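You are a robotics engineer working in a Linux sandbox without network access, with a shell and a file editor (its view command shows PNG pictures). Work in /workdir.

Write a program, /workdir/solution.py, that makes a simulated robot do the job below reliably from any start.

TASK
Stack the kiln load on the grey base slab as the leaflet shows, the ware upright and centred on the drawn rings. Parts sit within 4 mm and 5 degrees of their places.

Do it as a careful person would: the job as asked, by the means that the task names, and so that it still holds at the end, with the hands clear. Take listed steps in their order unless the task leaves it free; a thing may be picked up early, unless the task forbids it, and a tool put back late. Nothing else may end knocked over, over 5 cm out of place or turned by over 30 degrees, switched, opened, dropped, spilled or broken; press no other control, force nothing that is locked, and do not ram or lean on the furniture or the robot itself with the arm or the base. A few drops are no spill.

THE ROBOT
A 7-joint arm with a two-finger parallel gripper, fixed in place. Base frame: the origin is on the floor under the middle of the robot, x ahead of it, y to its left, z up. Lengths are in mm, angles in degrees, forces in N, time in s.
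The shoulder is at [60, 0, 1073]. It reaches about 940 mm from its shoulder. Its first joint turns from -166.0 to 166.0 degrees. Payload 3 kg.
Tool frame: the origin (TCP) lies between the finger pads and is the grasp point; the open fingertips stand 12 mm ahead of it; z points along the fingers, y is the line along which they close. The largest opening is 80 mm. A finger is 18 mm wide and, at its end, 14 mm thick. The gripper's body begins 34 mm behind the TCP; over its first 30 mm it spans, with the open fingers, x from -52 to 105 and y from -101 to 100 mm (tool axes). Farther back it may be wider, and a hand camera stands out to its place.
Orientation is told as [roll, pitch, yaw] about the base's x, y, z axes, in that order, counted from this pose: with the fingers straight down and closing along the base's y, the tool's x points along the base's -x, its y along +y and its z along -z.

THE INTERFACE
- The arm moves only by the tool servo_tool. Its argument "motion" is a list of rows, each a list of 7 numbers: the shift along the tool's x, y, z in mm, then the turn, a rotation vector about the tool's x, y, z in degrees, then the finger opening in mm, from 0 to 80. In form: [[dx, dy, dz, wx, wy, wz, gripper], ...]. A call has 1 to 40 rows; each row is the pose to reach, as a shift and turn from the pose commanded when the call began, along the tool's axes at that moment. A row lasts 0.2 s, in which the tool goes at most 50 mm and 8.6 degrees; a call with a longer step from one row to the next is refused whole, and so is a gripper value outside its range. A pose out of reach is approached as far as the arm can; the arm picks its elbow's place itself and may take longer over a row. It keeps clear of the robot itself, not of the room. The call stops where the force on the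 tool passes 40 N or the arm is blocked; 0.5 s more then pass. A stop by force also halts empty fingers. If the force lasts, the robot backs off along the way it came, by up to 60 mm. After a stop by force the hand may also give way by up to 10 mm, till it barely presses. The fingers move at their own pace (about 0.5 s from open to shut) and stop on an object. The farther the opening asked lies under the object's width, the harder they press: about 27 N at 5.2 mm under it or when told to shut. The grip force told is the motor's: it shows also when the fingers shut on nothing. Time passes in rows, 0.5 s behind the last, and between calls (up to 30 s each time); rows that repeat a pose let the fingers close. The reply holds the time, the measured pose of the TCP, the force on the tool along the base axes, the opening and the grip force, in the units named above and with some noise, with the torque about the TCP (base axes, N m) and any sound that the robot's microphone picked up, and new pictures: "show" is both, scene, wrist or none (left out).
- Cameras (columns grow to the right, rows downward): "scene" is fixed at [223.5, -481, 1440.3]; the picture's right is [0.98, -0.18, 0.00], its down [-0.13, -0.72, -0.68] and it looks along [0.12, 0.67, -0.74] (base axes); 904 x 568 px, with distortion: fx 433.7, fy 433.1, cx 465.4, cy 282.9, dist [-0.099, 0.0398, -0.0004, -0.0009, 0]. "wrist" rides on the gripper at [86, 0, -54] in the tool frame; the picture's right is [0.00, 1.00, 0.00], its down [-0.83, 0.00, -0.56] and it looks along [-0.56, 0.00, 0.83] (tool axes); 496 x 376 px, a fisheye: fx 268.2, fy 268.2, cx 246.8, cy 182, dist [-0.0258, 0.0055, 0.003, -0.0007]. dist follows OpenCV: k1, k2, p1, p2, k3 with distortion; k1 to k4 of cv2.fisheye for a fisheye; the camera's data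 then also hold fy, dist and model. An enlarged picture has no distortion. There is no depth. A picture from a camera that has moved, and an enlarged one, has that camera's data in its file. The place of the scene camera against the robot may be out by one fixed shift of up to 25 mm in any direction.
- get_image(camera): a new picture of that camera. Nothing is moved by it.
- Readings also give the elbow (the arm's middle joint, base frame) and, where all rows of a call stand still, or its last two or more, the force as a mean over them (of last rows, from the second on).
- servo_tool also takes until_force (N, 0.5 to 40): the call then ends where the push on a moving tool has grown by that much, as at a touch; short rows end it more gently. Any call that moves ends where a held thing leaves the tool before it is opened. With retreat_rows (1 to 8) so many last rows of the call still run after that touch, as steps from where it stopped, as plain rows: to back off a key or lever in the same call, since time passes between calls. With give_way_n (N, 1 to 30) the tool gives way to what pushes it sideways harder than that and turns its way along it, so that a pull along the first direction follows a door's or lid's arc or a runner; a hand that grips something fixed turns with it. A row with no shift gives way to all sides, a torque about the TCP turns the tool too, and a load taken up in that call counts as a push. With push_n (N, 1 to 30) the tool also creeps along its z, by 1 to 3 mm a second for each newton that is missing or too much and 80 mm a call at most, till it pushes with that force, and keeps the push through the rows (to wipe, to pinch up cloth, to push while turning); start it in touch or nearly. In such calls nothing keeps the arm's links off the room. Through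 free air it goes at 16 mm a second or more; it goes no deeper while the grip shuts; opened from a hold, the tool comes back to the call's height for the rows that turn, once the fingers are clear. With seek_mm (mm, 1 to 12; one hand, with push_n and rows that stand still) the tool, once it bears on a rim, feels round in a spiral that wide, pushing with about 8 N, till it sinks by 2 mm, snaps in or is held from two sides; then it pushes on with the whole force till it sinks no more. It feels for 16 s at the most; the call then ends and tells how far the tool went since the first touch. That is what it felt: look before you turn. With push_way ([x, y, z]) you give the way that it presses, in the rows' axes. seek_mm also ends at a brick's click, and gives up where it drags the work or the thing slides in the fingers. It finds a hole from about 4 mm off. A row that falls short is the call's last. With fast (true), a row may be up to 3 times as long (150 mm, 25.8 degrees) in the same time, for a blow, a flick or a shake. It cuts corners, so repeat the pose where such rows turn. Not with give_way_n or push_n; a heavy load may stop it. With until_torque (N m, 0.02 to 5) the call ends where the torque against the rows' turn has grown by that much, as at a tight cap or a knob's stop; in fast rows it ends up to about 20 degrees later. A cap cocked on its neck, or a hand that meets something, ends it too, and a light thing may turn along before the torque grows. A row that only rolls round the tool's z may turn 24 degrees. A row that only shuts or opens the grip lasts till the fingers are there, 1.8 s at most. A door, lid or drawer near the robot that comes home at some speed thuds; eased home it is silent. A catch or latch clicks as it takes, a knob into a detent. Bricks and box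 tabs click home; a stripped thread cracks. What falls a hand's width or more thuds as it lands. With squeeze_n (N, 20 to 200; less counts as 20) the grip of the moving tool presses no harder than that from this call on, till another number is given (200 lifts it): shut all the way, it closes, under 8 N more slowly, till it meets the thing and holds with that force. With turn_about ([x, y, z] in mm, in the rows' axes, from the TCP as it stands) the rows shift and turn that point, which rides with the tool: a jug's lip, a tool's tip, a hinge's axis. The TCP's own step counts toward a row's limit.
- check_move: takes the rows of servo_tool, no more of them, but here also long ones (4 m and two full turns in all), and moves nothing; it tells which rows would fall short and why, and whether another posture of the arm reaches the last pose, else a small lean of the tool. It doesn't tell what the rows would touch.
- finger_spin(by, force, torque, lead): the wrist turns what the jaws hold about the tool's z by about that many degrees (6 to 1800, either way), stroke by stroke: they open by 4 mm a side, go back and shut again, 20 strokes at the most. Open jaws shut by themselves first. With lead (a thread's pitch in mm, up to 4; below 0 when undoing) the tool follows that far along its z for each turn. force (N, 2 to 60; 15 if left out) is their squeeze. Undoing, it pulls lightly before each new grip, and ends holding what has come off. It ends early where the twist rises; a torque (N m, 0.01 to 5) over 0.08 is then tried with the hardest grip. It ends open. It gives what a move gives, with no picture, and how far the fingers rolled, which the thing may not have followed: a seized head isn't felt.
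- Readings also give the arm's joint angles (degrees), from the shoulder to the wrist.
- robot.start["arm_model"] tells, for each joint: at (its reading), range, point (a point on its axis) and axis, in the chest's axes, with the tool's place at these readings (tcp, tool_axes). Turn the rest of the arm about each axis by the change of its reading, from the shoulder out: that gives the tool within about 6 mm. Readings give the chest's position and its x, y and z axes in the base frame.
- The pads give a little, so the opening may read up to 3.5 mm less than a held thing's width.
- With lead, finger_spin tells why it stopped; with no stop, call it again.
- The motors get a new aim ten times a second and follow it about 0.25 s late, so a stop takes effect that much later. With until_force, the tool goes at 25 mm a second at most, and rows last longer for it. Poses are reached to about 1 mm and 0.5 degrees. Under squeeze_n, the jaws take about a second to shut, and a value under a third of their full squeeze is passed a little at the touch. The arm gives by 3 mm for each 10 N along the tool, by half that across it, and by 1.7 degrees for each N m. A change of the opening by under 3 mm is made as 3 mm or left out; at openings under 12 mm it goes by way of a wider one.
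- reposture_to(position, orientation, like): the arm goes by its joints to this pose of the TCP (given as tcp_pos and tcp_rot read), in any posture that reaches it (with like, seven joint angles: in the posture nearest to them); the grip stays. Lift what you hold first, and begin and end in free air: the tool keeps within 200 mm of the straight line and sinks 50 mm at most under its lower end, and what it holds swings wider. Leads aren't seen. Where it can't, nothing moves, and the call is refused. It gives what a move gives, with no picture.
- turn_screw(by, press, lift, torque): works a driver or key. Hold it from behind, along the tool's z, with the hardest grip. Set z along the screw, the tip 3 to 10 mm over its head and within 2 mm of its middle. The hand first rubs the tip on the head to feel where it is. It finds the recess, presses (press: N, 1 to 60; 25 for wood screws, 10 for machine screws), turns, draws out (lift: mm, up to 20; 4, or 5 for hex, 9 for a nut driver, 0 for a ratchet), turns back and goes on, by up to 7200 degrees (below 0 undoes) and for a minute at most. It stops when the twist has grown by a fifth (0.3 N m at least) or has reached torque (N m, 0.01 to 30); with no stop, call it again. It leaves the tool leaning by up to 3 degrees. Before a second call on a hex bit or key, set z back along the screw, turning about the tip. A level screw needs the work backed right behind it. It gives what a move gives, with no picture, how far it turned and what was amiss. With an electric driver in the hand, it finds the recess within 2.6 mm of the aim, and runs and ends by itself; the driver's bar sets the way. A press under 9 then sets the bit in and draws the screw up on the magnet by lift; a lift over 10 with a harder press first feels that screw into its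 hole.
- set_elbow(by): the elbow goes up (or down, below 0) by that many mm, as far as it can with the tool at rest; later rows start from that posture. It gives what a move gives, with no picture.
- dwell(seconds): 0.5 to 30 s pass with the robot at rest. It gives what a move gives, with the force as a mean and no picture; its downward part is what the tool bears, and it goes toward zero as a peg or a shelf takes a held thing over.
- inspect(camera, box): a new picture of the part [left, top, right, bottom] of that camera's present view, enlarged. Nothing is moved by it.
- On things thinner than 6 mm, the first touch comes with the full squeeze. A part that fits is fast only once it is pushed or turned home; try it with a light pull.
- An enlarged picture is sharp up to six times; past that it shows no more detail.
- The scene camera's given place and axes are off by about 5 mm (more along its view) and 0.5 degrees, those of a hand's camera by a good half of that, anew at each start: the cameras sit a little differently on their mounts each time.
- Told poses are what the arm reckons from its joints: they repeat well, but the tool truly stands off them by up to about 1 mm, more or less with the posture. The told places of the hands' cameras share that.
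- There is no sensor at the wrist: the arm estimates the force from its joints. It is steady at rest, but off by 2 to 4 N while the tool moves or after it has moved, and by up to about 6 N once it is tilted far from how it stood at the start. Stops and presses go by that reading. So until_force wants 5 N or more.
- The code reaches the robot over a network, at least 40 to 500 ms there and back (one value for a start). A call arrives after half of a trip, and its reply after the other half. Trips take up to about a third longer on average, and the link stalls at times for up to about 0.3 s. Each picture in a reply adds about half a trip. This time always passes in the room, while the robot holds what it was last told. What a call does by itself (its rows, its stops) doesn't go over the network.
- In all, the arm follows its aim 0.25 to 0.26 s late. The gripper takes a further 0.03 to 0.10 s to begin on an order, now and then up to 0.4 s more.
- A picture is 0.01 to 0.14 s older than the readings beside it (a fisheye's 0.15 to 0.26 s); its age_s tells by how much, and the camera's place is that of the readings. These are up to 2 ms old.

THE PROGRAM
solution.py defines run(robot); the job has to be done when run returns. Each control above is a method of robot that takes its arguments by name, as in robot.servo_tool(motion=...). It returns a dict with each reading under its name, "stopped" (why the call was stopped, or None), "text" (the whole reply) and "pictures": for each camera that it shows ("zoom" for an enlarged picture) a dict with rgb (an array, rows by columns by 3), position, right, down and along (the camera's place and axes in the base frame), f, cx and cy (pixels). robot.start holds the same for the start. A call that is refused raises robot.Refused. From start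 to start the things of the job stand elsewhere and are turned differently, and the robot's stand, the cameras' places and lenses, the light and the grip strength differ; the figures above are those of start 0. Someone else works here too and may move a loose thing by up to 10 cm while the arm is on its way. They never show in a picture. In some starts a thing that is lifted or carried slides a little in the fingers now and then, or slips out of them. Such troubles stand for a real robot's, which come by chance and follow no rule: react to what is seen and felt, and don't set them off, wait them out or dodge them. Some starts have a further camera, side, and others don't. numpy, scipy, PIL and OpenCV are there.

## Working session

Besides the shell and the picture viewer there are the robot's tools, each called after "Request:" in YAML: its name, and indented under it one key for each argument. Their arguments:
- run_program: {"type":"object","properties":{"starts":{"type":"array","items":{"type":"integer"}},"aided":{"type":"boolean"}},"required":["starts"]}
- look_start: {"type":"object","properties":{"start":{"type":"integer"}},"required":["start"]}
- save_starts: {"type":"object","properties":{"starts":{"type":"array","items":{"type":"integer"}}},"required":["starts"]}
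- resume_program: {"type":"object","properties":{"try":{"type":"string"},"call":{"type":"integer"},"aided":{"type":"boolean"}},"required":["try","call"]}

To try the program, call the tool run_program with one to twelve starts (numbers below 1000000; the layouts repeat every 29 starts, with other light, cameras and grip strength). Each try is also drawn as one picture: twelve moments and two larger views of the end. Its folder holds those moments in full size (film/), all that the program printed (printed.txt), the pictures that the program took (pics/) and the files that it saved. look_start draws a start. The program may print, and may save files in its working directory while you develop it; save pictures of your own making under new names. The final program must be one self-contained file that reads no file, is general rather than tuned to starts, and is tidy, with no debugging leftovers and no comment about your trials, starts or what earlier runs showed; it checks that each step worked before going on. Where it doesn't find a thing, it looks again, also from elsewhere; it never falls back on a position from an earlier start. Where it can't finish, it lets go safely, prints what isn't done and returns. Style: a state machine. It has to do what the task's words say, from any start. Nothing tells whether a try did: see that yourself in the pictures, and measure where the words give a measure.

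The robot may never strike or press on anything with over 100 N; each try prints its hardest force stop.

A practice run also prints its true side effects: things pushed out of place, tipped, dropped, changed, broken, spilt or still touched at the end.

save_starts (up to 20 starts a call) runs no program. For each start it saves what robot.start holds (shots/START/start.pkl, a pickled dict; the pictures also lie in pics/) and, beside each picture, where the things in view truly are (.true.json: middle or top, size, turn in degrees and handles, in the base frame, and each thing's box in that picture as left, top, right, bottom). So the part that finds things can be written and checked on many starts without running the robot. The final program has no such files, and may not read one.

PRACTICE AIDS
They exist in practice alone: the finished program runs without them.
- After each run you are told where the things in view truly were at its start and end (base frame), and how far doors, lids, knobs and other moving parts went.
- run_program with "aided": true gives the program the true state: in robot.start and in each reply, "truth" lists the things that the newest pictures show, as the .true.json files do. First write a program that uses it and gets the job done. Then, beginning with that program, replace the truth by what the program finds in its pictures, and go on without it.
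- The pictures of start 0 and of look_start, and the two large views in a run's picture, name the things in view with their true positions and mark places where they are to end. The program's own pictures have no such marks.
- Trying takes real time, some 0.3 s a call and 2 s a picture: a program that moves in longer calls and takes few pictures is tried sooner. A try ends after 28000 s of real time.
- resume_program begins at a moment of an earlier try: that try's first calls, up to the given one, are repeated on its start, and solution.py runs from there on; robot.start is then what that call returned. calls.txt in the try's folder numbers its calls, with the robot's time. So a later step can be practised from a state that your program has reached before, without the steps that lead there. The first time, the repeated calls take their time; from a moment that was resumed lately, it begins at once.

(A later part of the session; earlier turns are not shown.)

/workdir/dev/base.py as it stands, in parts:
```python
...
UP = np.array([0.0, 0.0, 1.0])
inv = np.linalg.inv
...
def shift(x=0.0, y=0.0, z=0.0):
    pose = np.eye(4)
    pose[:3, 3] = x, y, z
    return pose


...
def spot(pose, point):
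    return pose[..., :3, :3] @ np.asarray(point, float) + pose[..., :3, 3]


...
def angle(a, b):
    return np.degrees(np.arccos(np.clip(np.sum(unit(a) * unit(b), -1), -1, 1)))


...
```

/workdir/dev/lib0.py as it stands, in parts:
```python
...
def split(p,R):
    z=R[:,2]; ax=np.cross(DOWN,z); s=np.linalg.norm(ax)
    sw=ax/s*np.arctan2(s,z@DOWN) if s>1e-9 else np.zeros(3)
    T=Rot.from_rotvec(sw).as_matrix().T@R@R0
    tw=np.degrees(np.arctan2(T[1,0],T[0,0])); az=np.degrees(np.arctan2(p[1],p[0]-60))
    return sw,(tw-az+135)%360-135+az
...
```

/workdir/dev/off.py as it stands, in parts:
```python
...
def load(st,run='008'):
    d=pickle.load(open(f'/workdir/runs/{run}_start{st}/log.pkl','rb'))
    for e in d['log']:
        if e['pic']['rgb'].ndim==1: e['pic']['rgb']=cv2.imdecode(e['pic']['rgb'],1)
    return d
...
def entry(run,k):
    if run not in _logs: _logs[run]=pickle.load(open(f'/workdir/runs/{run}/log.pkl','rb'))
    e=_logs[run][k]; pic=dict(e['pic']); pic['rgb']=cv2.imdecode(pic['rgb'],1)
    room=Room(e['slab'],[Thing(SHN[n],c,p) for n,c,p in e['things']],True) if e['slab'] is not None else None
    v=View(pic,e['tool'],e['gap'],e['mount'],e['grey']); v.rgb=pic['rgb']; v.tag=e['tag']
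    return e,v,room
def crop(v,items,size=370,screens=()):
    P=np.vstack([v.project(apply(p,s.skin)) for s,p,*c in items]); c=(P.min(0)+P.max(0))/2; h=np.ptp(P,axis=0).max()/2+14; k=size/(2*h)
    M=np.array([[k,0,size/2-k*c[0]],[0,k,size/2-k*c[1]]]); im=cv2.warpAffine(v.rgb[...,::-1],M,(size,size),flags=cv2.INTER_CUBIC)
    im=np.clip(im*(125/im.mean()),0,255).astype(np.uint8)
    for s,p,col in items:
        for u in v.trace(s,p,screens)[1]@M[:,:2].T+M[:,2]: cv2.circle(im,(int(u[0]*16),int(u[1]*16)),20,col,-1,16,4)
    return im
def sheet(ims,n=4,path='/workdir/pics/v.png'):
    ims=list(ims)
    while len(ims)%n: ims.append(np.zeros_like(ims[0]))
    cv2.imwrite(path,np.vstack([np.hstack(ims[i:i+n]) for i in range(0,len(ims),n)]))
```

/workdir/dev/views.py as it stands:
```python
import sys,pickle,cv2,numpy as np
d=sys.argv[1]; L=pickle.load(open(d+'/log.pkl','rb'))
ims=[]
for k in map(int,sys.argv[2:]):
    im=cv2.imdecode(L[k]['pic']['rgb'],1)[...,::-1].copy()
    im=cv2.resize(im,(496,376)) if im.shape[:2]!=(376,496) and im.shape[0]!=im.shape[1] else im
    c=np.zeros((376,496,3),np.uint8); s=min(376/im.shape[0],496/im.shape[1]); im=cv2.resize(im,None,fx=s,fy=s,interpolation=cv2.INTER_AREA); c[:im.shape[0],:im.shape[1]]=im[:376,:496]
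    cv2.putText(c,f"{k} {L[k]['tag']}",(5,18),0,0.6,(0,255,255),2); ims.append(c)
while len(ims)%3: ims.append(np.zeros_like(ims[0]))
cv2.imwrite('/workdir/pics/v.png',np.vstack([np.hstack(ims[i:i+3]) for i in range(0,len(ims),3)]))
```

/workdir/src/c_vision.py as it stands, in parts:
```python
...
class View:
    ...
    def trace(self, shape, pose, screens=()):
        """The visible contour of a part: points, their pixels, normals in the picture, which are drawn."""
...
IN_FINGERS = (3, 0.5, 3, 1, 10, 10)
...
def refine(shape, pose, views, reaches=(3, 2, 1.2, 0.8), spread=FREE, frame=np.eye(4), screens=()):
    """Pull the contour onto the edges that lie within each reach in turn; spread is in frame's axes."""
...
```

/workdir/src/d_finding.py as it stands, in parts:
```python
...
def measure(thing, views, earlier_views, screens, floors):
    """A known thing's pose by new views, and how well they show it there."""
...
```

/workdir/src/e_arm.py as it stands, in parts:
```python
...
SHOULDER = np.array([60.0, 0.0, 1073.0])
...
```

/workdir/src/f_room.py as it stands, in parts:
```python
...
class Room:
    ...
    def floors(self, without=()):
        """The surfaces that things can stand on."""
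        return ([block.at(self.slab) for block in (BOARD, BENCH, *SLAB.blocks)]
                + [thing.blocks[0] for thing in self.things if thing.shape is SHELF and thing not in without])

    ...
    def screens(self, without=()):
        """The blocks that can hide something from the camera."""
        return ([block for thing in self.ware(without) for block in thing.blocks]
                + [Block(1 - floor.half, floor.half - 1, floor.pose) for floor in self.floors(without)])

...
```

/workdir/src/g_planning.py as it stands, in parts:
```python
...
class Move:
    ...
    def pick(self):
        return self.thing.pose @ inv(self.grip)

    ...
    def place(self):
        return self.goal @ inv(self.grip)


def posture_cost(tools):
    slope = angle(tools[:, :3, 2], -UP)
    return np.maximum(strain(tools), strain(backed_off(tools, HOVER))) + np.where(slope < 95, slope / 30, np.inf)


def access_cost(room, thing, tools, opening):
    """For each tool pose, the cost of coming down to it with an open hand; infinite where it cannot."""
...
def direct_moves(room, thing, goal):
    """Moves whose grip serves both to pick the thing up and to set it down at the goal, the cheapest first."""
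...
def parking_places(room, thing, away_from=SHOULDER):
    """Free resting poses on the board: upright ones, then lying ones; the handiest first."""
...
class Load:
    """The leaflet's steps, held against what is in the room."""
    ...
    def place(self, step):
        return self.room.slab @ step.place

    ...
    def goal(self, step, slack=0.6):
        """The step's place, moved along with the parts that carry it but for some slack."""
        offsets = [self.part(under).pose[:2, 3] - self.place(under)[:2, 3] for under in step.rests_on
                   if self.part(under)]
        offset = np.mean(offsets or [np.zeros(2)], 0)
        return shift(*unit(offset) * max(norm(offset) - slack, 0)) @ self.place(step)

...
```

View /workdir/runs/020_start19/film.png

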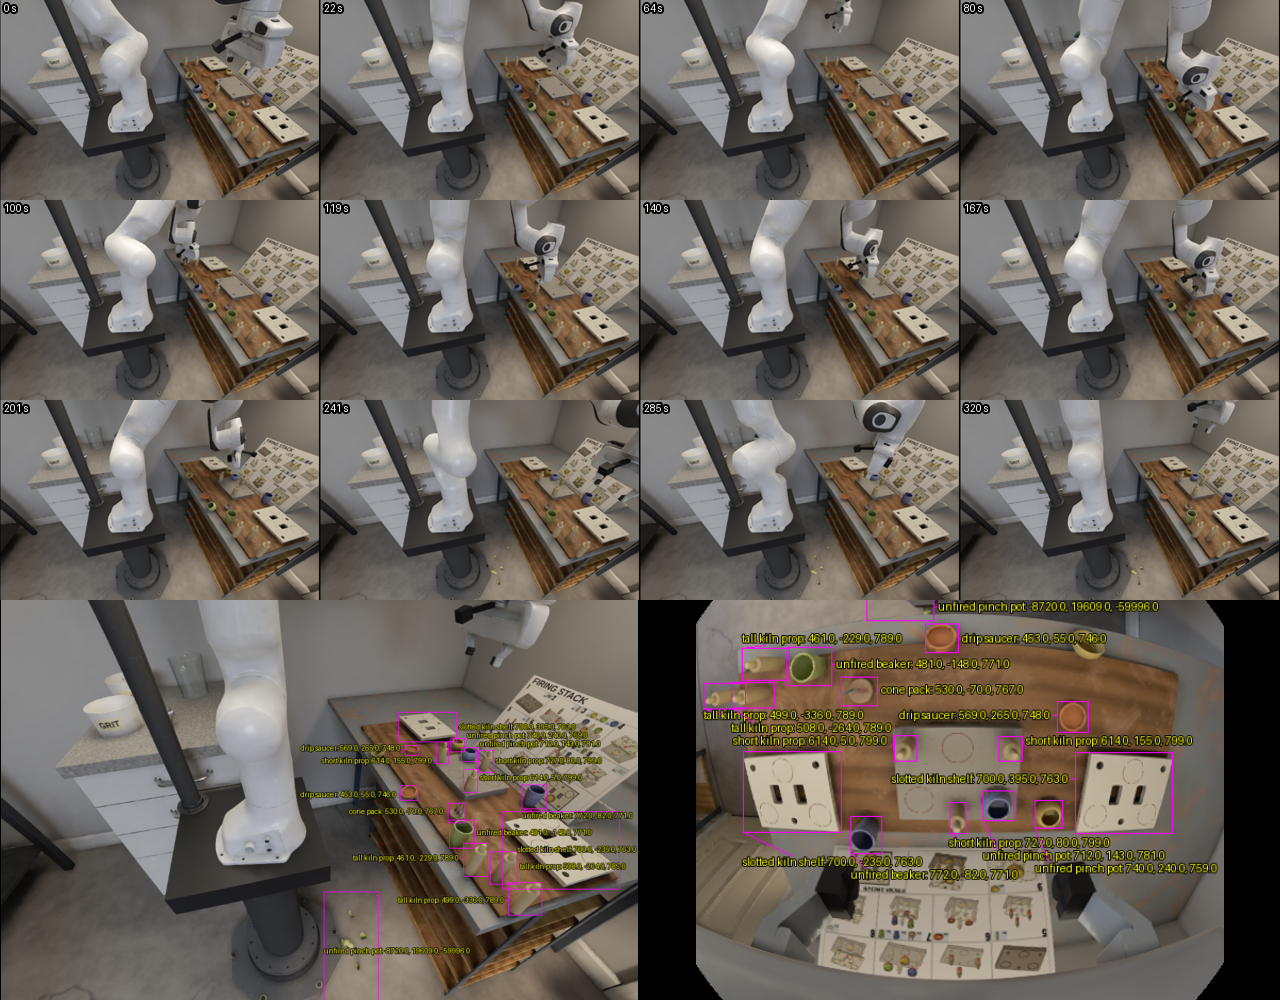

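```bash
cd /workdir; python3 dev/sum.py runs/020_start22 | cut -c1-200 | head -42; grep -n "left the" -B14 -A30 runs/020_start22/trace.txt | sed -E 's/ q \[[^]]*\]//' | cut -c1-200
```

```text
== runs/020_start22 ['END 1773s cpu 284']
26    found False ["shortb=1.37[-202.2 -237.1  -25.7] t32.5 h-90']"]
110    plan short prop [-202.8 -227.9  -21.9] t89.4 h-131 -> [ 265.  -140.    -9.5] t90.0 h-161 cost 23.5 w25 lean 90
137    placed right short prop [1.1 0.5 0.4] 208.1/91.8
139    plan short prop [ 265.4 -139.5  -10.6] t91.8 h180 -> [ 265.  -140.    -9.5] t90.0 h-161 cost 22.7 w25 lean 90
167    placed right short prop [ 1.1 -0.5 -1.4] 206.9/91.6
169    plan short prop [ 263.6 -140.5  -10.6] t91.6 h-180 -> [ 265.  -140.    -9.5] t90.0 h-161 cost 22.3 w25 lean 90
199    placed right short prop [ 1.1  0.9 -1.5] 206.3/91.8
201    plan short prop [ 263.5 -139.1  -10.6] t91.8 h-180 -> [ 265.  -140.    -9.5] t90.0 h-161 cost 22.1 w25 lean 90
229    placed right short prop [ 1.3 -0.3 -0.8] 207.4/91.6
231    plan short prop [ 264.2 -140.3  -10.8] t91.6 h-180 -> [ 265.  -140.    -9.5] t90.0 h-161 cost 22.4 w25 lean 90
259    placed right short prop [ 1.  -0.4  0.3] 208.4/91.7
261    plan short prop [ 265.3 -140.4  -10.5] t91.7 h-180 -> [ 265.  -140.    -9.5] t90.0 h-161 cost 22.9 w25 lean 90
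290    placed right short prop [1.  0.1 0. ] 208.0/91.8
292    plan short prop [ 265.  -139.9  -10.5] t91.8 h-180 -> [ 265.  -140.    -9.5] t90.0 h-161 cost 22.5 w25 lean 90
321    placed right short prop [ 1.   0.5 -1.2] 206.7/91.9
323    plan short prop [ 263.8 -139.5  -10.5] t91.9 h-180 -> [ 265.  -140.    -9.5] t90.0 h-161 cost 22.3 w25 lean 90
352    placed right short prop [ 1.   0.2 -0.8] 207.2/91.8
354    plan short prop [ 264.2 -139.8  -10.5] t91.8 h-180 -> [ 265.  -140.    -9.5] t90.0 h-161 cost 22.4 w25 lean 90
382    placed right short prop [ 1.1  0.2 -1. ] 207.0/91.6
384    plan short prop [ 264.  -139.8  -10.6] t91.6 h-180 -> [ 265.  -140.    -9.5] t90.0 h-161 cost 22.3 w25 lean 90
413    placed right short prop [ 0.7 -0.3 -1.1] 207.2/91.5
415    plan short prop [ 264.  -140.3  -10.2] t91.5 h-180 -> [ 265.  -140.    -9.5] t90.0 h-161 cost 22.3 w25 lean 90
443    placed right short prop [ 0.8  0.2 -1.6] 206.4/91.7
445    plan short prop [ 263.4 -139.8  -10.3] t91.7 h-180 -> [ 265.  -140.    -9.5] t90.0 h-161 cost 22.2 w25 lean 90
474    placed right short prop [ 1.1 -0.7 -1. ] 207.4/91.7
476    plan short prop [ 264.  -140.7  -10.6] t91.7 h-180 -> [ 265.  -140.    -9.5] t90.0 h-161 cost 22.3 w25 lean 90
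506    placed right short prop [ 1.5  0.  -0.1] 208.0/91.7
508    plan short prop [ 264.9 -140.   -11. ] t91.7 h-180 -> [ 265.  -140.    -9.5] t90.0 h-161 cost 22.7 w25 lean 90
537    placed right short prop [ 1.3  1.  -0.8] 206.9/91.4
539    plan short prop [ 264.2 -139.   -10.8] t91.4 h-180 -> [ 265.  -140.    -9.5] t90.0 h-161 cost 22.3 w25 lean 90
567    placed right short prop [ 1.1 -0.4 -1.5] 206.8/91.7
569    plan short prop [ 263.5 -140.4  -10.6] t91.7 h-180 -> [ 265.  -140.    -9.5] t90.0 h-161 cost 22.2 w25 lean 90
597    placed right short prop [ 1.3  0.5 -0.4] 207.5/91.8
599    plan short prop [ 264.6 -139.5  -10.8] t91.8 h-180 -> [ 265.  -140.    -9.5] t90.0 h-161 cost 22.4 w25 lean 90
628    placed right short prop [ 1.3  0.1 -0.4] 207.6/91.8
630    plan short prop [ 264.6 -139.9  -10.8] t91.8 h-180 -> [ 265.  -140.    -9.5] t90.0 h-161 cost 22.6 w25 lean 90
658    placed right short prop [ 1.3 -0.2 -0.9] 207.3/91.6
660    plan short prop [ 264.1 -140.2  -10.8] t91.6 h-180 -> [ 265.  -140.    -9.5] t90.0 h-161 cost 22.3 w25 lean 90
689    placed right short prop [ 1.   0.4 -0.8] 207.1/91.7
691    plan short prop [ 264.2 -139.6  -10.5] t91.7 h180 -> [ 265.  -140.    -9.5] t90.0 h-161 cost 22.2 w25 lean 90
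719    placed right short prop [ 1.   0.3 -1.2] 206.8/91.7
1879-   plan short prop [ 264.1 -140.1  -10.7] t91.7 h-180 -> [ 265.  -140.    -9.5] t90.0 h-161 cost 22.5 w25 lean 90
1880-APPROACH right short prop [1563s cpu 257]
1881-   t1533.3 [ 294.  -140.4   65.2] t1.5 h-180 gap 37.7 gf 0.0 F [1.0, -0.4, -0.2]  []
1882-   view 246
1883-   seen saucet=1.87(1.5/0) cone c=1.83(2.8/3) tall b=1.59(2.2/0) shortb=1.79(0.3/0)
1884-GRIP right short prop [1564s cpu 257]
1885-   t1534.9 [ 295.  -139.8   33.5] t2.1 h-179 gap 37.7 gf 0.1 F [0.8, 0.4, -0.5]  []
1886-   t1537.2 [ 294.  -140.5   -5.4] t2.2 h-180 gap 37.7 gf 0.0 F [1.1, 0.1, -0.1]  []
1887-   view 247
1888-   seen cone c=1.28(2.2/4) shortb=1.88(1.3/2)
1889-   t1538.5 [ 295.1 -139.5   -1.6] t0.3 h-180 gap 37.7 gf 0.1 F [0.4, 1.0, -0.9]  []
1890-   t1539.5 [ 294.7 -140.3   -2.9] t0.3 h-180 gap 37.7 gf 0.0 F [0.4, 0.7, -1.2]  []
1891-   t1540.8 [ 294.9 -140.3   -2.9] t0.2 h-180 gap 24.1 gf 18.3 F [0.3, 0.5, -1.1]  []
1892-   t1541.8 [ 294.9 -140.3   -2.9] t0.2 h-180 gap 23.7 gf 28.5 F [0.3, 0.6, -1.0]  []
1893:   t1543.0 [ 294.9 -140.8   21.8] t0.2 h-180 gap 0.0 gf 19.6 F [1.7, 0.2, -0.6] row 4: the held thing left the tool; the commanded pose is now t []
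1894:   !! Trouble('the arm stopped short (stopped in row 4: the held thing left the tool; the commanded pose is now the measured one)')
1895-RECOVER right short prop [1573s cpu 257]
1896-   t1544.1 [ 294.9 -140.7   21.8] t0.2 h-180 gap 34.0 gf 0.0 F [1.9, 0.3, -0.7]  []
1897-   t1546.5 [ 295.4 -141.    91.9] t0.3 h-180 gap 34.0 gf 0.0 F [0.5, 0.0, -1.1]  []
1898-SEARCH right short prop [1574s cpu 257]
1899-   t1551.1 [ 264.1 -171.4  196.8] t9.9 h45 gap 79.9 gf 0.0 F [0.3, 0.4, -1.6]  []
1900-   t1552.3 [ 263.9 -171.6  196.3] t9.9 h45 gap 79.9 gf 0.0 F [-0.8, 0.9, -1.0]  ['out of reach, approached as far as the arm can: row 1']
1901-   view 248
1902-   t1555.7 [ 326.1 -171.4  197.2] t10.2 h135 gap 79.9 gf 0.0 F [0.1, -0.5, 0.2]  []
1903-   t1556.5 [ 326.1 -171.4  197.2] t10.2 h135 gap 79.9 gf 0.1 F [0.0, -0.4, 0.2]  ['out of reach, approached as far as the arm can: row 1']
1904-   view 249
1905-   seen shelfg=1.87(0.4/0) beakeb=1.98(0.1/0) beakeg=1.96(0.4/0) tall b=1.79(0.1/0) tall b=1.84(0.4/0) cone c=1.90(1.9/4)
1906-   found False ['shortb=1.33[421.4  47.5   4.8] t19.5 h45']
1907-   found True ['shortb=1.72']
1908-   missing [] cornered []
1909-      shelf grey [315.2  29.2   5.4] t0.0 h-0
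1910-      shelf grey [-315.1   30.3    5.6] t0.0 h-0
1911-      beaker blue [ 199.8 -101.4  -22. ] t0.0 h45
1912-      pot blue [-172.1  -30.6  -22. ] t0.0 h45
1913-      pot green [-200.  -150.8  -22. ] t0.0 h45
1914-      beaker green [ 150.5 -181.5  -22. ] t0.0 h45
1915-      saucer terracotta [  63.9 -142.3  -22. ] t0.0 h45
1916-      saucer terracotta [ -39.2 -126.1  -22. ] t0.0 h45
1917-      pot yellow [-160.    70.1  -22. ] t0.0 h45
1918-      bowl yellow [  24.9 -217.2  -25.1] t30.5 h-90
1919-      short prop buff [-74.9 -55.5   0. ] t0.0 h20
1920-      tall prop buff [146.8 -40.5 -22. ] t0.0 h45
1921-      tall prop buff [ 236.6 -196.7  -22. ] t0.0 h45
1922-      short prop buff [-0.1 55.4 -0. ] t0.0 h20
1923-      cone pack clay [ 331.9 -216.7  -25.1] t27.3 h100
1924-      tall prop buff [135.8  68.2 -22. ] t0.0 h45
```

```bash
cd /workdir; sed -n 545,625p runs/020_start26/trace.txt | cut -c1-210; python3 dev/views.py runs/020_start26 $(sed -n 562,625p runs/020_start26/trace.txt | grep -o "view [0-9]*" | cut -d' ' -f2 | head -6)
```

```text
   t547.1 [ 63.1  40.7 115.6] t0.2 h130 gap 46.8 gf 0.0 F [0.1, 0.4, 0.9] q [-135, -53, 136, 82, 39, 61, -46]  []
   t548.3 [ 63.1  40.7 115.6] t0.2 h130 gap 53.8 gf 0.1 F [0.1, 0.3, 0.9] q [-135, -53, 136, 82, 39, 61, -46]  []
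   t550.8 [ 63.5  41.4 185.5] t0.2 h130 gap 53.8 gf 0.1 F [-0.7, 0.4, -1.4] q [-133, -48, 132, 80, 37, 68, -45]  []
CHECK blue beaker [676s cpu 77]
   view 77
   seen beakeb=1.93(0.6/0) tall b=1.77(0.6/0) cone c=1.85(1.6/1) tall b=1.79(1.4/0) tall b=1.85(1.0/0)
   placed blue beaker [-0.2  0.6 -0.1] 0.6/0.0
CHOOSE blue beaker [677s cpu 77]
REVIEW upper shelf [677s cpu 77]
   t554.6 [ -2.8  -2.5 258.2] t20.0 h45 gap 79.8 gf 0.0 F [0.8, -2.4, -0.8] q [-133, -48, 127, 70, 51, 94, 42]  []
   t556.2 [ -2.   -2.1 258.4] t20.1 h45 gap 79.8 gf 0.1 F [-1.0, -1.6, -0.2] q [-152, -38, 160, 72, 29, 85, 51]  ['out of reach, approached as far as the arm can: row 1']
   view 78
   t560.0 [ 23.9 -25.5 254.8] t9.9 h135 gap 79.8 gf 0.1 F [0.0, -0.3, -0.3] q [-128, -36, 137, 83, 19, 78, -38]  []
   t561.4 [ 24.7 -25.3 253.9] t9.9 h135 gap 79.8 gf 0.0 F [-0.3, 0.7, -1.7] q [-148, -30, 164, 84, 4, 76, -29]  ['out of reach, approached as far as the arm can: row 1']
   view 79
   seen beakeb=1.94(1.0/0) beakeg=1.93(0.7/0) tall b=1.86(0.4/0) cone c=1.87(0.7/0) tall b=1.81(1.0/0) tall b=1.83(0.6/0)
CHOOSE upper shelf [684s cpu 78]
   plan shelf [-314.2   27.5    5.3] t0.0 h0 -> [ -0.2   0.2 147. ] t0.0 h-0 cost 9.8 w54 lean 30
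APPROACH upper shelf [686s cpu 79]
   t566.4 [-245.8   25.4   75.1] t30.0 h90 gap 62.9 gf 0.0 F [1.2, -1.9, 0.5] q [-117, -71, 137, 65, 30, 34, 31]  []
   t567.8 [-246.1   25.2   74.6] t30.0 h90 gap 62.9 gf 0.1 F [1.0, -1.8, 0.2] q [-128, -64, 156, 66, 1, 30, 45]  ['out of reach, approached as far as the arm can: row 1']
   view 80
   seen shelfg=1.72(2.4/0)
GRIP upper shelf [689s cpu 79]
   t569.4 [-247.8   24.6   43.3] t30.0 h90 gap 62.9 gf 0.0 F [1.4, -0.5, -0.1] q [-126, -69, 152, 63, 9, 29, 42]  []
   t572.0 [-248.7   24.8    4.2] t30.0 h90 gap 62.9 gf 0.1 F [0.6, 0.1, 1.6] q [-124, -76, 148, 58, 16, 29, 40]  []
   view 81
   seen shelfg=1.68(0.1/0)
   t574.0 [-248.6   24.7    4. ] t30.0 h90 gap 54.1 gf 20.8 F [0.8, 0.7, 1.3] q [-124, -76, 148, 58, 16, 29, 40]  []
   t575.1 [-248.6   24.5    4. ] t30.0 h90 gap 53.8 gf 33.2 F [0.1, -0.1, 2.1] q [-124, -76, 148, 58, 16, 29, 41]  []
   t576.5 [-249.1   24.9   28.4] t30.1 h90 gap 53.8 gf 34.1 F [0.7, -0.5, -6.8] q [-123, -73, 147, 61, 16, 30, 40]  []
CARRY upper shelf [701s cpu 79]
   t580.6 [ 68.8  -4.  179.1] t30.0 h90 gap 53.8 gf 33.7 F [1.0, -1.9, -5.3] q [-131, -27, 147, 119, 21, 10, 3]  []
   t581.7 [ 68.1  -2.7 176.2] t30.0 h90 gap 53.8 gf 33.8 F [0.8, -2.2, -5.4] q [-132, -28, 147, 119, 22, 10, 2]  []
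   view 82
   inhand later 1.72 shift [ 1.1 -0.1 -0.4] swing [-1.3  1.7  0.7] spin 2.5
SET_DOWN upper shelf [708s cpu 80]
   t583.3 [ 67.1  -0.2 172.6] t31.6 h93 gap 53.8 gf 34.1 F [-0.2, -1.1, -5.4] q [-132, -28, 147, 119, 21, 8, 1]  []
   t584.4 [ 66.8   0.8 171.6] t31.6 h93 gap 53.8 gf 33.4 F [0.1, -1.7, -5.7] q [-132, -29, 148, 118, 21, 8, 1]  []
   t585.4 [ 67.4   0.6 172.6] t31.6 h93 gap 53.8 gf 34.2 F [1.1, -0.4, -5.5] q [-132, -29, 148, 119, 21, 8, 1]  []
   t587.0 [ 66.9   0.1 163.8] t31.6 h93 gap 54.1 gf 33.5 F [1.6, -2.0, -6.3] q [-133, -30, 149, 118, 22, 7, 0] row 4: changed by as much as was asked; th []
   !! Trouble('the shelf stops 16 mm above its seat')
RECOVER upper shelf [717s cpu 80]
   t588.4 [ 67.3   0.2 183.9] t31.6 h93 gap 53.8 gf 33.6 F [0.6, -1.0, -7.3] q [-130, -28, 146, 119, 21, 9, 1]  []
CARRY upper shelf [720s cpu 80]
   t589.5 [ 66.9   1.9 182.7] t32.0 h93 gap 53.8 gf 33.4 F [1.0, -1.4, -6.6] q [-131, -28, 146, 118, 21, 8, 0]  []
   t590.5 [ 66.2   1.7 177.6] t31.5 h93 gap 53.8 gf 33.5 F [1.2, -0.3, -6.3] q [-131, -28, 147, 118, 22, 8, 0]  []
   view 83
   inhand later 1.15 shift [ 1.8 -0.1  2.1] swing [ 0.3 23.2 -0.9] spin -0.9
   !! Trouble('the shelf has slid in the fingers')
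RECOVER upper shelf [724s cpu 80]
   t592.6 [ 67.1   1.6 197.7] t31.5 h93 gap 53.8 gf 33.5 F [1.5, -0.9, -8.2] q [-129, -26, 144, 118, 20, 11, 1]  []
CARRY upper shelf [726s cpu 80]
PARK upper shelf [726s cpu 80]
PUT_DOWN upper shelf [726s cpu 80]
   t596.3 [ 120.4 -164.3   97.7] t31.5 h93 gap 53.8 gf 33.5 F [0.9, -1.6, -5.7] q [-114, -29, 119, 147, -51, -22, 67]  []
   t604.5 [ 119.8 -164.7   -7. ] t32.1 h92 gap 53.8 gf 33.6 F [0.8, -1.9, -4.4] q [-132, -44, 145, 144, -18, -34, 43] row 38: changed by as much as was asked; t []
   t605.7 [ 119.9 -164.2   -6. ] t31.8 h92 gap 56.7 gf 0.1 F [2.2, -1.8, 1.3] q [-131, -44, 145, 144, -16, -33, 43]  []
   t606.8 [ 120.4 -164.3   -6.1] t31.6 h93 gap 59.3 gf 0.0 F [2.2, -2.3, 1.5] q [-132, -43, 145, 144, -17, -33, 43]  []
   t609.0 [ 118.  -164.9   62.6] t31.5 h93 gap 59.8 gf 0.0 F [1.1, -1.5, -0.3] q [-126, -29, 138, 149, -20, -24, 40]  []
SEARCH upper shelf [753s cpu 80]
   t612.0 [  87.5 -195.8  197.1] t9.9 h45 gap 79.8 gf 0.0 F [0.9, 0.0, 0.1] q [-127, -1, 142, 134, 12, 51, 53]  []
   t612.9 [  87.5 -195.6  197. ] t9.8 h45 gap 79.8 gf 0.0 F [0.9, 0.0, 0.1] q [-127, -1, 142, 134, 12, 50, 52]  ['out of reach, approached as far as the arm can: row 1']
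   view 84
   t616.4 [ 148.6 -195.3  196.5] t9.6 h135 gap 79.8 gf 0.0 F [-0.1, -0.1, 0.8] q [-120, 0, 132, 135, -6, 54, -29]  []
   t617.3 [ 148.6 -195.4  196.5] t9.6 h135 gap 79.8 gf 0.1 F [0.0, -0.2, 0.9] q [-120, 0, 132, 135, -6, 54, -29]  ['out of reach, approached as far as the arm can: row 1']
   view 85
   seen bowly=1.79(3.3/0)
   missing [] cornered []
      shelf grey [-0.6  0.6 60.8] t0.0 h-0
      beaker blue [63.3 41.4 65.4] t0.0 h100
      beaker green [-62.5  42.8  65.3] t0.0 h130
      pot green [62.8 41.8  0. ] t0.0 h130
      saucer terracotta [-62.8  42.4  60.8] t0.0 h70
      pot blue [-63.6  43.1  -0. ] t0.0 h-140
      bowl yellow [-182.5  -92.9  -22. ] t0.0 h91
      saucer terracotta [62.8 41.6 60.8] t0.0 h70
      pot yellow [ -1.3 -46.8  -0. ] t0.0 h110
      tall prop buff [ 0.2 56.5 60.8] t0.0 h120
      cone pack clay [ -1.  -48.1  60.8] t0.0 h0
      short prop buff [-75.7 -54.9  -0. ] t0.0 h90
```

View /workdir/pics/v.png

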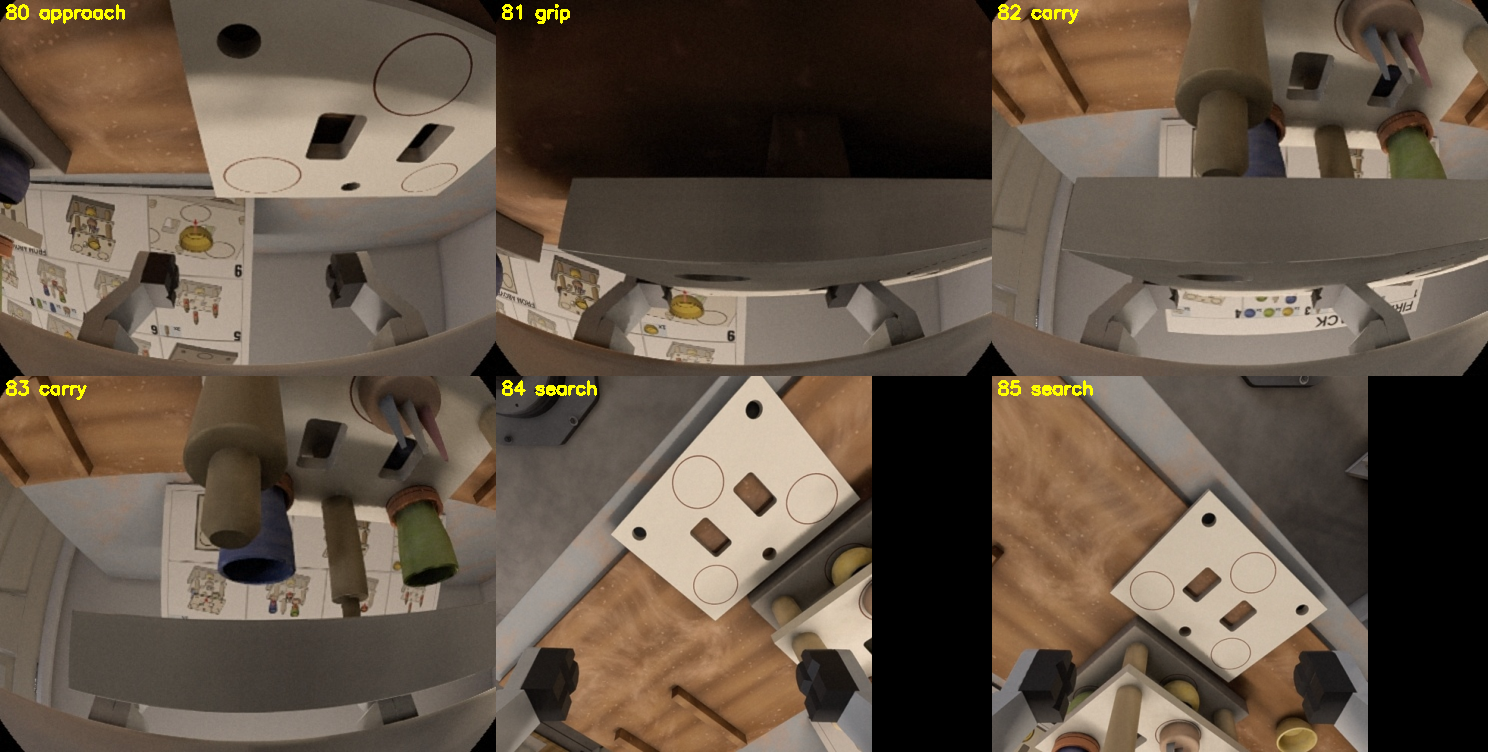

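```bash
cd /workdir; python3 - <<'EOF'
import pickle
s=pickle.load(open('shots/0/start.pkl','rb'))
import json
print(s['arm_model'])
EOF
sed -n 136,140p runs/020_start22/trace.txt | cut -c1-300; sed -n 625,640p runs/020_start26/trace.txt | cut -c1-260; grep -h "cannot reach" runs/020_*/trace.txt | sed -E 's/.*\(row [0-9]+: //; s/ \(1 is.*degrees;/;/; s/short by.*degrees//' | sort | uniq -c | sort -rn; for d in runs/020_*; do python3 - $d <<'EOF'
import sys,re,numpy as np
q=np.array([eval(m) for m in re.findall(r' q (\[.*?\])',open(sys.argv[1]+'/trace.txt').read())])
print(sys.argv[1],q.min(0),q.max(0),(abs(q[:,2])>90).mean().round(2),(abs(q[:,2])>35).mean().round(2))
EOF
done
```

```text
{'at': [58.22, -25.04, 1.04, 150.12, 0.54, 54.94, 58.83], 'range': [[-164.0, 164.0], [-99.0, 99.0], [-164.0, 164.0], [6.0, 174.0], [-164.0, 164.0], [-33.0, 179.0], [-209.0, 119.0]], 'point': [[60.0, 0.0, 0.0], [60.0, 0.0, 0.0], [-10.4, -113.7, 286.3], [27.6, -49.4, 321.2], [214.1, 260.5, 168.0], [214.1, 260.5, 168.0], [259.5, 335.8, 61.0]], 'axis': [[0.0, 0.0, 1.0], [-0.8501, 0.5267, 0.0], [-0.2229, -0.3598, 0.906], [-0.8586, 0.5126, -0.0077], [0.4233, 0.7003, -0.5748], [-0.8558, 0.5173, 0.0], [-0.0003, -0.0004, -1.0]], 'slides': [False, False, False, False, False, False, False], 'tcp': [259.5, 335.7, -39.0], 'tool_axes': [[-1.0, -0.0003, 0.0003], [-0.0003, 1.0, -0.0004], [-0.0003, -0.0004, -1.0]]}
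   seen saucet=1.86(1.3/0) cone c=1.84(1.6/2) tall b=1.55(3.3/0) shortb=1.79(1.3/2)
   placed right short prop [1.1 0.5 0.4] 208.1/91.8
CHOOSE right short prop [274s cpu 52]
   plan short prop [ 265.4 -139.5  -10.6] t91.8 h180 -> [ 265.  -140.    -9.5] t90.0 h-161 cost 22.7 w25 lean 90
APPROACH right short prop [279s cpu 55]
      short prop buff [-75.7 -54.9  -0. ] t0.0 h90
      tall prop buff [-76.6 -55.2  60.8] t0.0 h120
      short prop buff [ 0.5 56.6  0. ] t0.0 h60
      tall prop buff [ 74.4 -55.4  60.8] t0.0 h100
      short prop buff [ 74.7 -55.5   0. ] t0.0 h60
      shelf grey [  52.2 -163.   -10.8] t0.0 h2
CHOOSE upper shelf [759s cpu 81]
REVIEW upper shelf [759s cpu 81]
   t621.9 [ -3.1  -2.2 257. ] t19.9 h45 gap 79.8 gf 0.0 F [-1.1, -0.6, -0.2] q [-137, -44, 136, 70, 44, 91, 44]  []
   t623.3 [ -2.6  -2.1 257.4] t20.0 h45 gap 79.8 gf 0.0 F [-1.0, -0.3, 0.1] q [-150, -38, 158, 71, 30, 85, 50]  ['out of reach, approached as far as the arm can: row 1']
   view 86
   t627.0 [ 24.6 -25.1 254. ] t10.0 h135 gap 79.8 gf 0.0 F [-1.2, 1.4, 0.2] q [-129, -36, 138, 83, 18, 78, -38]  []
   t628.1 [ 24.9 -25.  254.1] t10.0 h135 gap 79.8 gf 0.0 F [-0.3, 1.6, -0.5] q [-134, -34, 144, 83, 15, 78, -35]  ['out of reach, approached as far as the arm can: row 1']
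   view 87
   seen beakeb=1.95(0.4/0) beakeg=1.93(0.3/0) tall b=1.86(0.9/0) cone c=1.87(0.3/0) tall b=1.84(0.1/0) tall b=1.83(0.4/0)
CHOOSE upper shelf [766s cpu 82]
     36 joint 7 at its end; another posture of the arm reaches the last pose)
     11 joint 2, 7 at its end; another posture of the arm reaches the last pose)
      2 the arm would meet the robot's body; ; another posture of the arm reaches the last pose)
      2 joint 6, 7 at its end; another posture of the arm reaches the last pose)
runs/020_start12 [ -52  -17  -33   58  -62    3 -157] [ 52  73  51 144 137  84  93] 0.0 0.05
runs/020_start14 [  28  -51 -126   66  -98   -2 -206] [153  63  17 164  56  86  75] 0.03 0.12
runs/020_start16 [  22  -17  -54   51 -100   -1 -198] [130  74  37 158  50  88  90] 0.0 0.03
runs/020_start19 [-160  -46   -1   76  -83  -22 -164] [ 35  48 160 164  44  80  90] 0.22 0.31
runs/020_start21 [  16  -17  -57   57  -62   -5 -170] [126  66  44 165  55  82 118] 0.0 0.23
runs/020_start22 [  43  -16  -74   58  -31   20 -151] [127  71  15 133  53  86  63] 0.0 0.02
runs/020_start26 [-157  -76  -41   53  -97  -34 -143] [ 72  72 164 150  51  94 101] 0.27 0.29
runs/020_start4 [ -17  -20  -47   66  -44  -25 -198] [119  63  63 168  55  94  80] 0.0 0.03
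```

```bash
cd /workdir; cat > dev/t4.py <<'EOF'
exec(open('/workdir/dev/off.py').read())
e,v,room=entry('020_start22',246); th=room.things[e['move'][0]]; load=Load(room); step=load.steps[2]
print(spot(inv(room.slab),SHOULDER))
def rel(p): q=inv(room.slab)@p; return f"{q[:3,3].round(0)} z{q[:3,2].round(1)}"
def show(m):
    if not m: return 'none'
    a,b=(access_cost(room,th,t[None],o)[0] for t,o in ((m.pick,m.opening),(m.place,m.opening-4)))
    return f"{m.cost:.1f} w{m.width} lean{angle(inv(m.grip)[:3,2],-UP):.0f} pick {a:.1f}({posture_cost(m.pick[None])[0]:.1f}) place {b:.1f}({posture_cost(m.place[None])[0]:.1f})"
for pl in parking_places(room,th)[3:]:
    th.pose=pl; t0=time.time()
    m=next(direct_moves(room,th,load.goal(step)),None); t1=time.time()
    up=shift(*th.middle*[1,1,0]+[0,0,room.slab[2,3]-22])
    m2=next(direct_moves(room,th,up),None)
    print(rel(pl),'| goal',show(m),'| up',show(m2),f'{t1-t0:.1f} {time.time()-t1:.1f}')
EOF
OMP_NUM_THREADS=1 python3 dev/t4.py
```

```text
[ 170.74233733 -677.84673049  306.84303921]
[ 300. -105.  -10.] z[ 0. -1.  0.] | goal none | up none 0.2 0.2
[ 265. -140.   -9.] z[ 1. -0. -0.] | goal 16.3 w12 lean60 pick 4.7(1.5) place 4.8(4.8) | up 14.5 w12 lean60 pick 4.7(1.5) place 2.1(2.1) 0.3 0.4
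[ 335. -140.  -10.] z[-1.  0.  0.] | goal none | up none 0.4 0.4
[ 300. -175.   -9.] z[-0.  1. -0.] | goal none | up none 0.2 0.2
[300. -80. -10.] z[ 0. -1.  0.] | goal none | up none 0.2 0.2
[ 265. -115.   -9.] z[ 1. -0. -0.] | goal 13.5 w12 lean60 pick 2.0(1.5) place 4.8(4.8) | up 12.8 w12 lean60 pick 2.0(1.5) place 3.1(3.1) 0.4 0.4
[ 335. -115.  -10.] z[-1.  0.  0.] | goal none | up none 0.5 0.4
[ 300. -150.   -9.] z[-0.  1. -0.] | goal none | up none 0.2 0.2
[ 360. -105.  -10.] z[ 0. -1.  0.] | goal 16.4 w12 lean60 pick 5.0(2.8) place 4.8(4.8) | up 10.5 w25 lean60 pick 5.6(2.5) place 2.9(2.8) 0.3 0.2
[ 325. -140.   -9.] z[ 1. -0. -0.] | goal 12.0 w12 lean8 pick 6.5(5.9) place 0.3(0.3) | up 7.0 w25 lean60 pick 1.4(1.4) place 2.9(2.8) 0.7 0.2
[ 395. -140.  -10.] z[-1.  0.  0.] | goal 20.7 w12 lean60 pick 6.2(1.7) place 6.5(5.7) | up 15.0 w25 lean75 pick 7.0(0.5) place 5.5(5.5) 0.5 0.5
[ 360. -175.   -9.] z[-0.  1. -0.] | goal 8.5 w25 lean45 pick 2.3(1.5) place 3.9(3.9) | up 6.6 w25 lean45 pick 2.3(1.5) place 1.5(1.5) 0.2 0.1
```

```bash
cd /workdir; sed -n 280,330p runs/020_start16/trace.txt | sed -E 's/ q \[[^]]*\]//' | cut -c1-170; sed -n 420,440p runs/020_start16/trace.txt | cut -c1-250; sed -n 398,425p runs/020_start14/trace.txt | sed -E 's/ q \[[^]]*\]//' | cut -c1-170;  sed -n 338,348p runs/020_start4/trace.txt | sed -E 's/ q \[[^]]*\]//' | cut -c1-170
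```

```text
   seen potg=1.92(0.3/0) beakeb=1.96(0.2/0) shortb=1.78(0.3/0) shortb=1.82(0.3/0)
   placed green pot [-0.3 -0.1  0. ] 0.3/0.0
CHOOSE green pot [446s cpu 68]
   plan pot [-149.3   95.9  -22. ] t0.0 h45 -> [  0. -47.   0.] t0.0 h80 cost 1.8 w48 lean 15
APPROACH yellow pot [447s cpu 68]
   t346.2 [-149.5   94.3   68.2] t15.2 h105 gap 61.4 gf 0.1 F [0.6, -0.4, -1.5]  []
   view 40
   seen potb=1.83(0.6/0) poty=1.85(1.1/0)
GRIP yellow pot [449s cpu 68]
   t348.5 [-149.7   94.7   37.3] t14.8 h105 gap 61.4 gf 0.0 F [1.4, 0.6, -1.5]  []
   t351.2 [-149.5   94.    -1.3] t15.2 h105 gap 61.4 gf 0.2 F [1.5, 2.3, -0.4]  []
   view 41
   seen poty=1.76(0.4/0)
   t353.7 [-149.5   93.9   -1.3] t15.1 h105 gap 47.5 gf 22.1 F [1.5, 2.4, -0.5]  []
   t355.5 [-149.2   93.2   23.4] t15.1 h105 gap 47.5 gf 22.0 F [1.2, 0.3, -1.0]  []
CARRY yellow pot [459s cpu 68]
   t359.1 [  1.7 -46.5  54.5] t15.2 h140 gap 47.5 gf 21.8 F [0.2, 0.2, -2.0]  []
   t360.8 [  1.  -48.   39.9] t15.0 h140 gap 47.5 gf 22.0 F [1.1, 0.7, -2.0]  []
   view 42
   inhand later 1.79 shift [ 3.4  1.1 -1. ] swing [-2.6  9.7  0.7] spin 5.4
   !! Trouble('the pot has slid in the fingers')
RECOVER yellow pot [467s cpu 69]
   t363.7 [  1.3 -48.1  59.8] t15.0 h140 gap 47.5 gf 22.1 F [2.1, 0.2, -1.7]  []
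CARRY yellow pot [469s cpu 69]
   t365.4 [  0.1 -48.8  54.7] t25.0 h151 gap 47.5 gf 22.4 F [1.1, -0.3, -1.3]  []
   t367.1 [  0.4 -48.   39.7] t25.0 h151 gap 47.5 gf 22.0 F [0.7, 1.3, -0.6]  []
   view 43
   inhand later 1.81 shift [-0.  -0.3  0. ] swing [ 1.1 -0.3 -0.5] spin -2.7
SET_DOWN yellow pot [474s cpu 69]
   t369.5 [  0.8 -48.5  33.3] t25.0 h151 gap 47.5 gf 22.0 F [2.0, 0.1, -2.7]  []
   t372.4 [  0.7 -47.6  22.9] t24.8 h150 gap 47.5 gf 22.5 F [0.8, 0.7, -2.1]  []
   t373.7 [  0.8 -47.3  21.9] t24.9 h150 gap 50.4 gf 0.0 F [2.1, 0.5, -1.5]  []
   t375.3 [  0.8 -47.3  21.8] t24.8 h150 gap 57.5 gf 0.0 F [2.1, 0.6, -1.6]  []
   t377.9 [ -0.4 -49.7  92.8] t24.8 h150 gap 57.5 gf 0.0 F [1.6, 1.7, -2.3]  []
CHECK yellow pot [482s cpu 70]
   view 44
   seen potb=1.86(0.6/0) bowly=1.83(0.5/0) poty=1.79(5.6/0) shortb=1.73(0.8/0) shortb=1.63(0.5/0)
   placed yellow pot [3.1 4.7 0. ] 5.6/0.0
CHOOSE yellow pot [483s cpu 70]
REVIEW yellow pot [483s cpu 70]
   t383.0 [ -2.4  -3.1 196.9] t19.9 h45 gap 80.0 gf 0.1 F [-0.1, -0.2, -1.5]  []
   view 45
   t387.6 [ 24.6 -24.9 192.9] t9.8 h135 gap 80.0 gf 0.0 F [0.6, 1.1, -1.5]  []
   view 46
   seen potb=1.93(0.6/0) potg=1.91(0.5/0) poty=1.88(1.7/0) shortb=1.79(0.3/0) shortb=1.79(0.5/0) shortb=1.80(0.5/0)
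CHOOSE yellow pot [489s cpu 70]
   plan pot [ -5.6 -42.4   0. ] t0.0 h85 -> [  0. -47.   0.] t0.0 h80 cost 0.0 w48 lean 0
APPROACH yellow pot [490s cpu 71]
   t393.0 [ -5.  -42.4  91.2] t0.1 h45 gap 61.0 gf 0.0 F [-0.1, 0.0, -0.7]  []
   view 47
   seen potb=1.89(0.8/0) potg=1.90(1.5/0) saucet=1.86(0.7/0) poty=1.91(1.0/0) shortb=1.79(0.4/0) cone c=1.51(0.9/0)
   plan tall prop [ 291.1 -110.3  -22. ] t0.0 h45 -> [-75. -56.  61.] t0.0 h80 cost 0.0 w25 lean 0
APPROACH left tall prop [589s cpu 76]
   t495.5 [ 291.3 -110.4  116.4] t0.3 h165 gap 38.4 gf 0.2 F [2.1, 0.1, -1.8] q [54, 7, -16, 143, 4, 31, -86]  []
   view 61
   seen beakeg=1.85(0.5/0) tall b=1.69(2.1/0) tall b=1.73(0.7/0)
GRIP left tall prop [591s cpu 76]
   t498.0 [ 291.  -109.9   83.8] t0.2 h165 gap 38.4 gf 0.1 F [1.2, -0.2, -1.3] q [56, 12, -18, 143, 9, 26, -90]  []
   t500.7 [ 291.7 -109.8   46.4] t0.2 h165 gap 38.4 gf 0.1 F [0.7, -0.2, -1.5] q [54, 18, -15, 142, 13, 20, -93]  []
   view 62
   seen tall b=1.78(0.3/0)
   t502.8 [ 291.8 -109.7   46.9] t0.3 h165 gap 24.4 gf 21.6 F [0.0, -0.8, 1.5] q [54, 18, -15, 142, 13, 21, -93] row 1: passed its limit at 45 N (the readi []
   t504.2 [ 291.8 -109.7   46.9] t0.3 h165 gap 24.4 gf 22.3 F [0.1, -0.7, 1.1] q [54, 18, -15, 142, 13, 21, -93]  []
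   t506.0 [ 291.8 -109.6   71.3] t0.2 h165 gap 24.4 gf 21.8 F [1.8, 0.0, -1.7] q [55, 14, -17, 142, 10, 25, -91]  []
CARRY left tall prop [602s cpu 76]
   t510.4 [-74.6 -55.8 163.8] t0.4 h-160 gap 24.4 gf 22.6 F [-0.2, -1.2, -2.2] q [75, 19, -1, 115, 0, 46, -80]  []
   t512.1 [-74.8 -55.5 149.2] t0.1 h-160 gap 24.4 gf 22.0 F [2.2, -0.9, -0.4] q [75, 20, 0, 116, 0, 44, -81]  []
   view 63
   inhand later 1.76 shift [ 0.3  0.5 -0.3] swing [-0.1  0.6 -0. ] spin 0.2
SET_DOWN left tall prop [610s cpu 77]
   t514.5 [-74.8 -55.8 142.6] t0.1 h-160 gap 24.4 gf 22.2 F [0.7, -1.0, -1.4] q [75, 21, 0, 116, 0, 43, -80]  []
   t517.2 [-75.4 -56.4 131.3] t0.4 h-160 gap 24.4 gf 21.2 F [0.6, 0.8, -2.8] q [75, 22, 0, 116, 0, 42, -80]  []
   t373.8 [ 252.8 -218.8   -4.5] t16.5 h-118 gap 61.3 gf 0.0 F [-1.7, -1.4, 0.7]  []
   t374.8 [ 253.  -218.8   -3.3] t16.5 h-118 gap 61.3 gf 0.1 F [-1.8, -1.3, 0.4]  []
   t376.8 [ 252.8 -218.9   -3.3] t16.3 h-118 gap 47.0 gf 17.0 F [-1.7, -0.6, -0.1]  []
   t378.2 [ 252.8 -219.1   20.9] t16.3 h-118 gap 47.0 gf 17.3 F [-2.7, -2.6, 0.8]  []
CARRY right saucer [488s cpu 58]
   t384.8 [ 66.6  44.6 114.1] t22.1 h-140 gap 47.0 gf 17.0 F [-2.4, -1.4, 0.4]  []
   t386.2 [66.  44.9 98.8] t22.1 h-140 gap 47.0 gf 16.5 F [-1.0, -0.6, 1.3]  []
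   view 58
   inhand later 1.77 shift [-2.8  0.3  2.5] swing [-0.1 -2.3  0. ] spin 2.2
   !! Trouble('the saucer has slid in the fingers')
RECOVER right saucer [497s cpu 59]
   t388.0 [ 65.5  44.5 119. ] t22.1 h-140 gap 47.0 gf 15.9 F [-0.4, -1.9, -1.2]  []
CARRY right saucer [498s cpu 59]
   t389.1 [ 67.8  46.5 115.1] t19.6 h-138 gap 47.0 gf 17.1 F [-0.1, -0.8, -0.4]  []
   t390.4 [67.6 46.5 99.7] t19.6 h-138 gap 47.0 gf 16.7 F [0.7, -1.1, -0.9]  []
   view 59
   inhand later 1.79 shift [-0.4  0.1  0.4] swing [-0.2  0.   0.1] spin 2.2
SET_DOWN right saucer [501s cpu 59]
   t391.8 [67.4 46.3 94.7] t19.6 h-138 gap 47.0 gf 16.7 F [0.7, 0.2, 0.1]  []
   t394.2 [67.6 46.9 82. ] t19.3 h-138 gap 47.0 gf 16.7 F [0.5, 0.7, 0.4]  []
   t395.2 [67.5 46.8 82.1] t18.9 h-138 gap 50.1 gf 0.1 F [0.5, 0.2, 0.1]  []
   t396.4 [67.5 46.8 82. ] t18.9 h-138 gap 57.1 gf 0.1 F [0.6, 0.2, 0.1]  []
   t398.8 [ 68.5  46.8 152.2] t18.9 h-138 gap 57.1 gf 0.0 F [1.0, -1.5, 0.8]  []
CHECK right saucer [507s cpu 59]
   view 60
   seen saucet=1.85(2.3/0) cone c=1.60(0.8/1) tall b=1.70(0.6/0)
   placed right saucer [-2.  1. -0.] 2.3/0.0
CHOOSE right saucer [508s cpu 59]
   t363.7 [ -12.3 -161.5  116.2] t0.2 h45 gap 37.8 gf 0.1 F [-1.4, 0.3, -1.3]  []
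   view 49
   seen saucet=1.86(0.1/0) saucet=1.89(0.5/0) bowly=1.93(0.4/0) tall b=1.83(0.2/0)
GRIP left tall prop [470s cpu 62]
   t365.8 [ -11.1 -161.7   84.2] t0.3 h45 gap 37.8 gf 0.2 F [-1.3, 0.4, -0.2]  []
   t368.3 [ -11.9 -162.2   45.7] t0.3 h45 gap 37.8 gf 0.1 F [-1.6, 0.2, 3.0]  []
   view 50
   seen saucet=1.86(0.1/0) saucet=0.24(0.4/0) bowly=1.90(0.5/0) tall b=1.73(0.2/0)
   LOST [('saucer', 'terracotta', '[  15.3 -218.   -25.3] t22.7 h-90')]
   !! Trouble('a saucer is not where it was')
RECOVER left tall prop [474s cpu 63]
```

```bash
cd /workdir; cat > dev/t1.py <<'EOF'
exec(open('/workdir/dev/off.py').read())
ims=[]
for a in sys.argv[1:]:
  run,ks=a.split(':')
  for k in map(int,ks.split(',')):
    e,v,room=entry(run,k); th=room.things[e['move'][0]]; sc=room.screens((th,))
    if e['holding']:
        p0=v.tool@e['move'][1]; p=refine(th.shape,p0,[v],(4,2.5,1.5,0.8),IN_FINGERS,v.tool,sc)
    else:
        p0=th.pose; s,p=measure(th,[v],(),sc,room.floors((th,)))
    ims.append(crop(v,[(th.shape,p0,(0,255,0)),(th.shape,p,(0,0,255))],screens=sc))
sheet(ims)
EOF
OMP_NUM_THREADS=1 python3 dev/t1.py 020_start16:41,42,43,44 020_start14:57,58,59,60; python3 dev/views.py runs/020_start4 49 50 >/dev/null; cp pics/v.png pics/v2.png; OMP_NUM_THREADS=1 python3 dev/t1.py 020_start16:41,42,43,44 020_start14:57,58,59,60
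```

```text
(no output)
```

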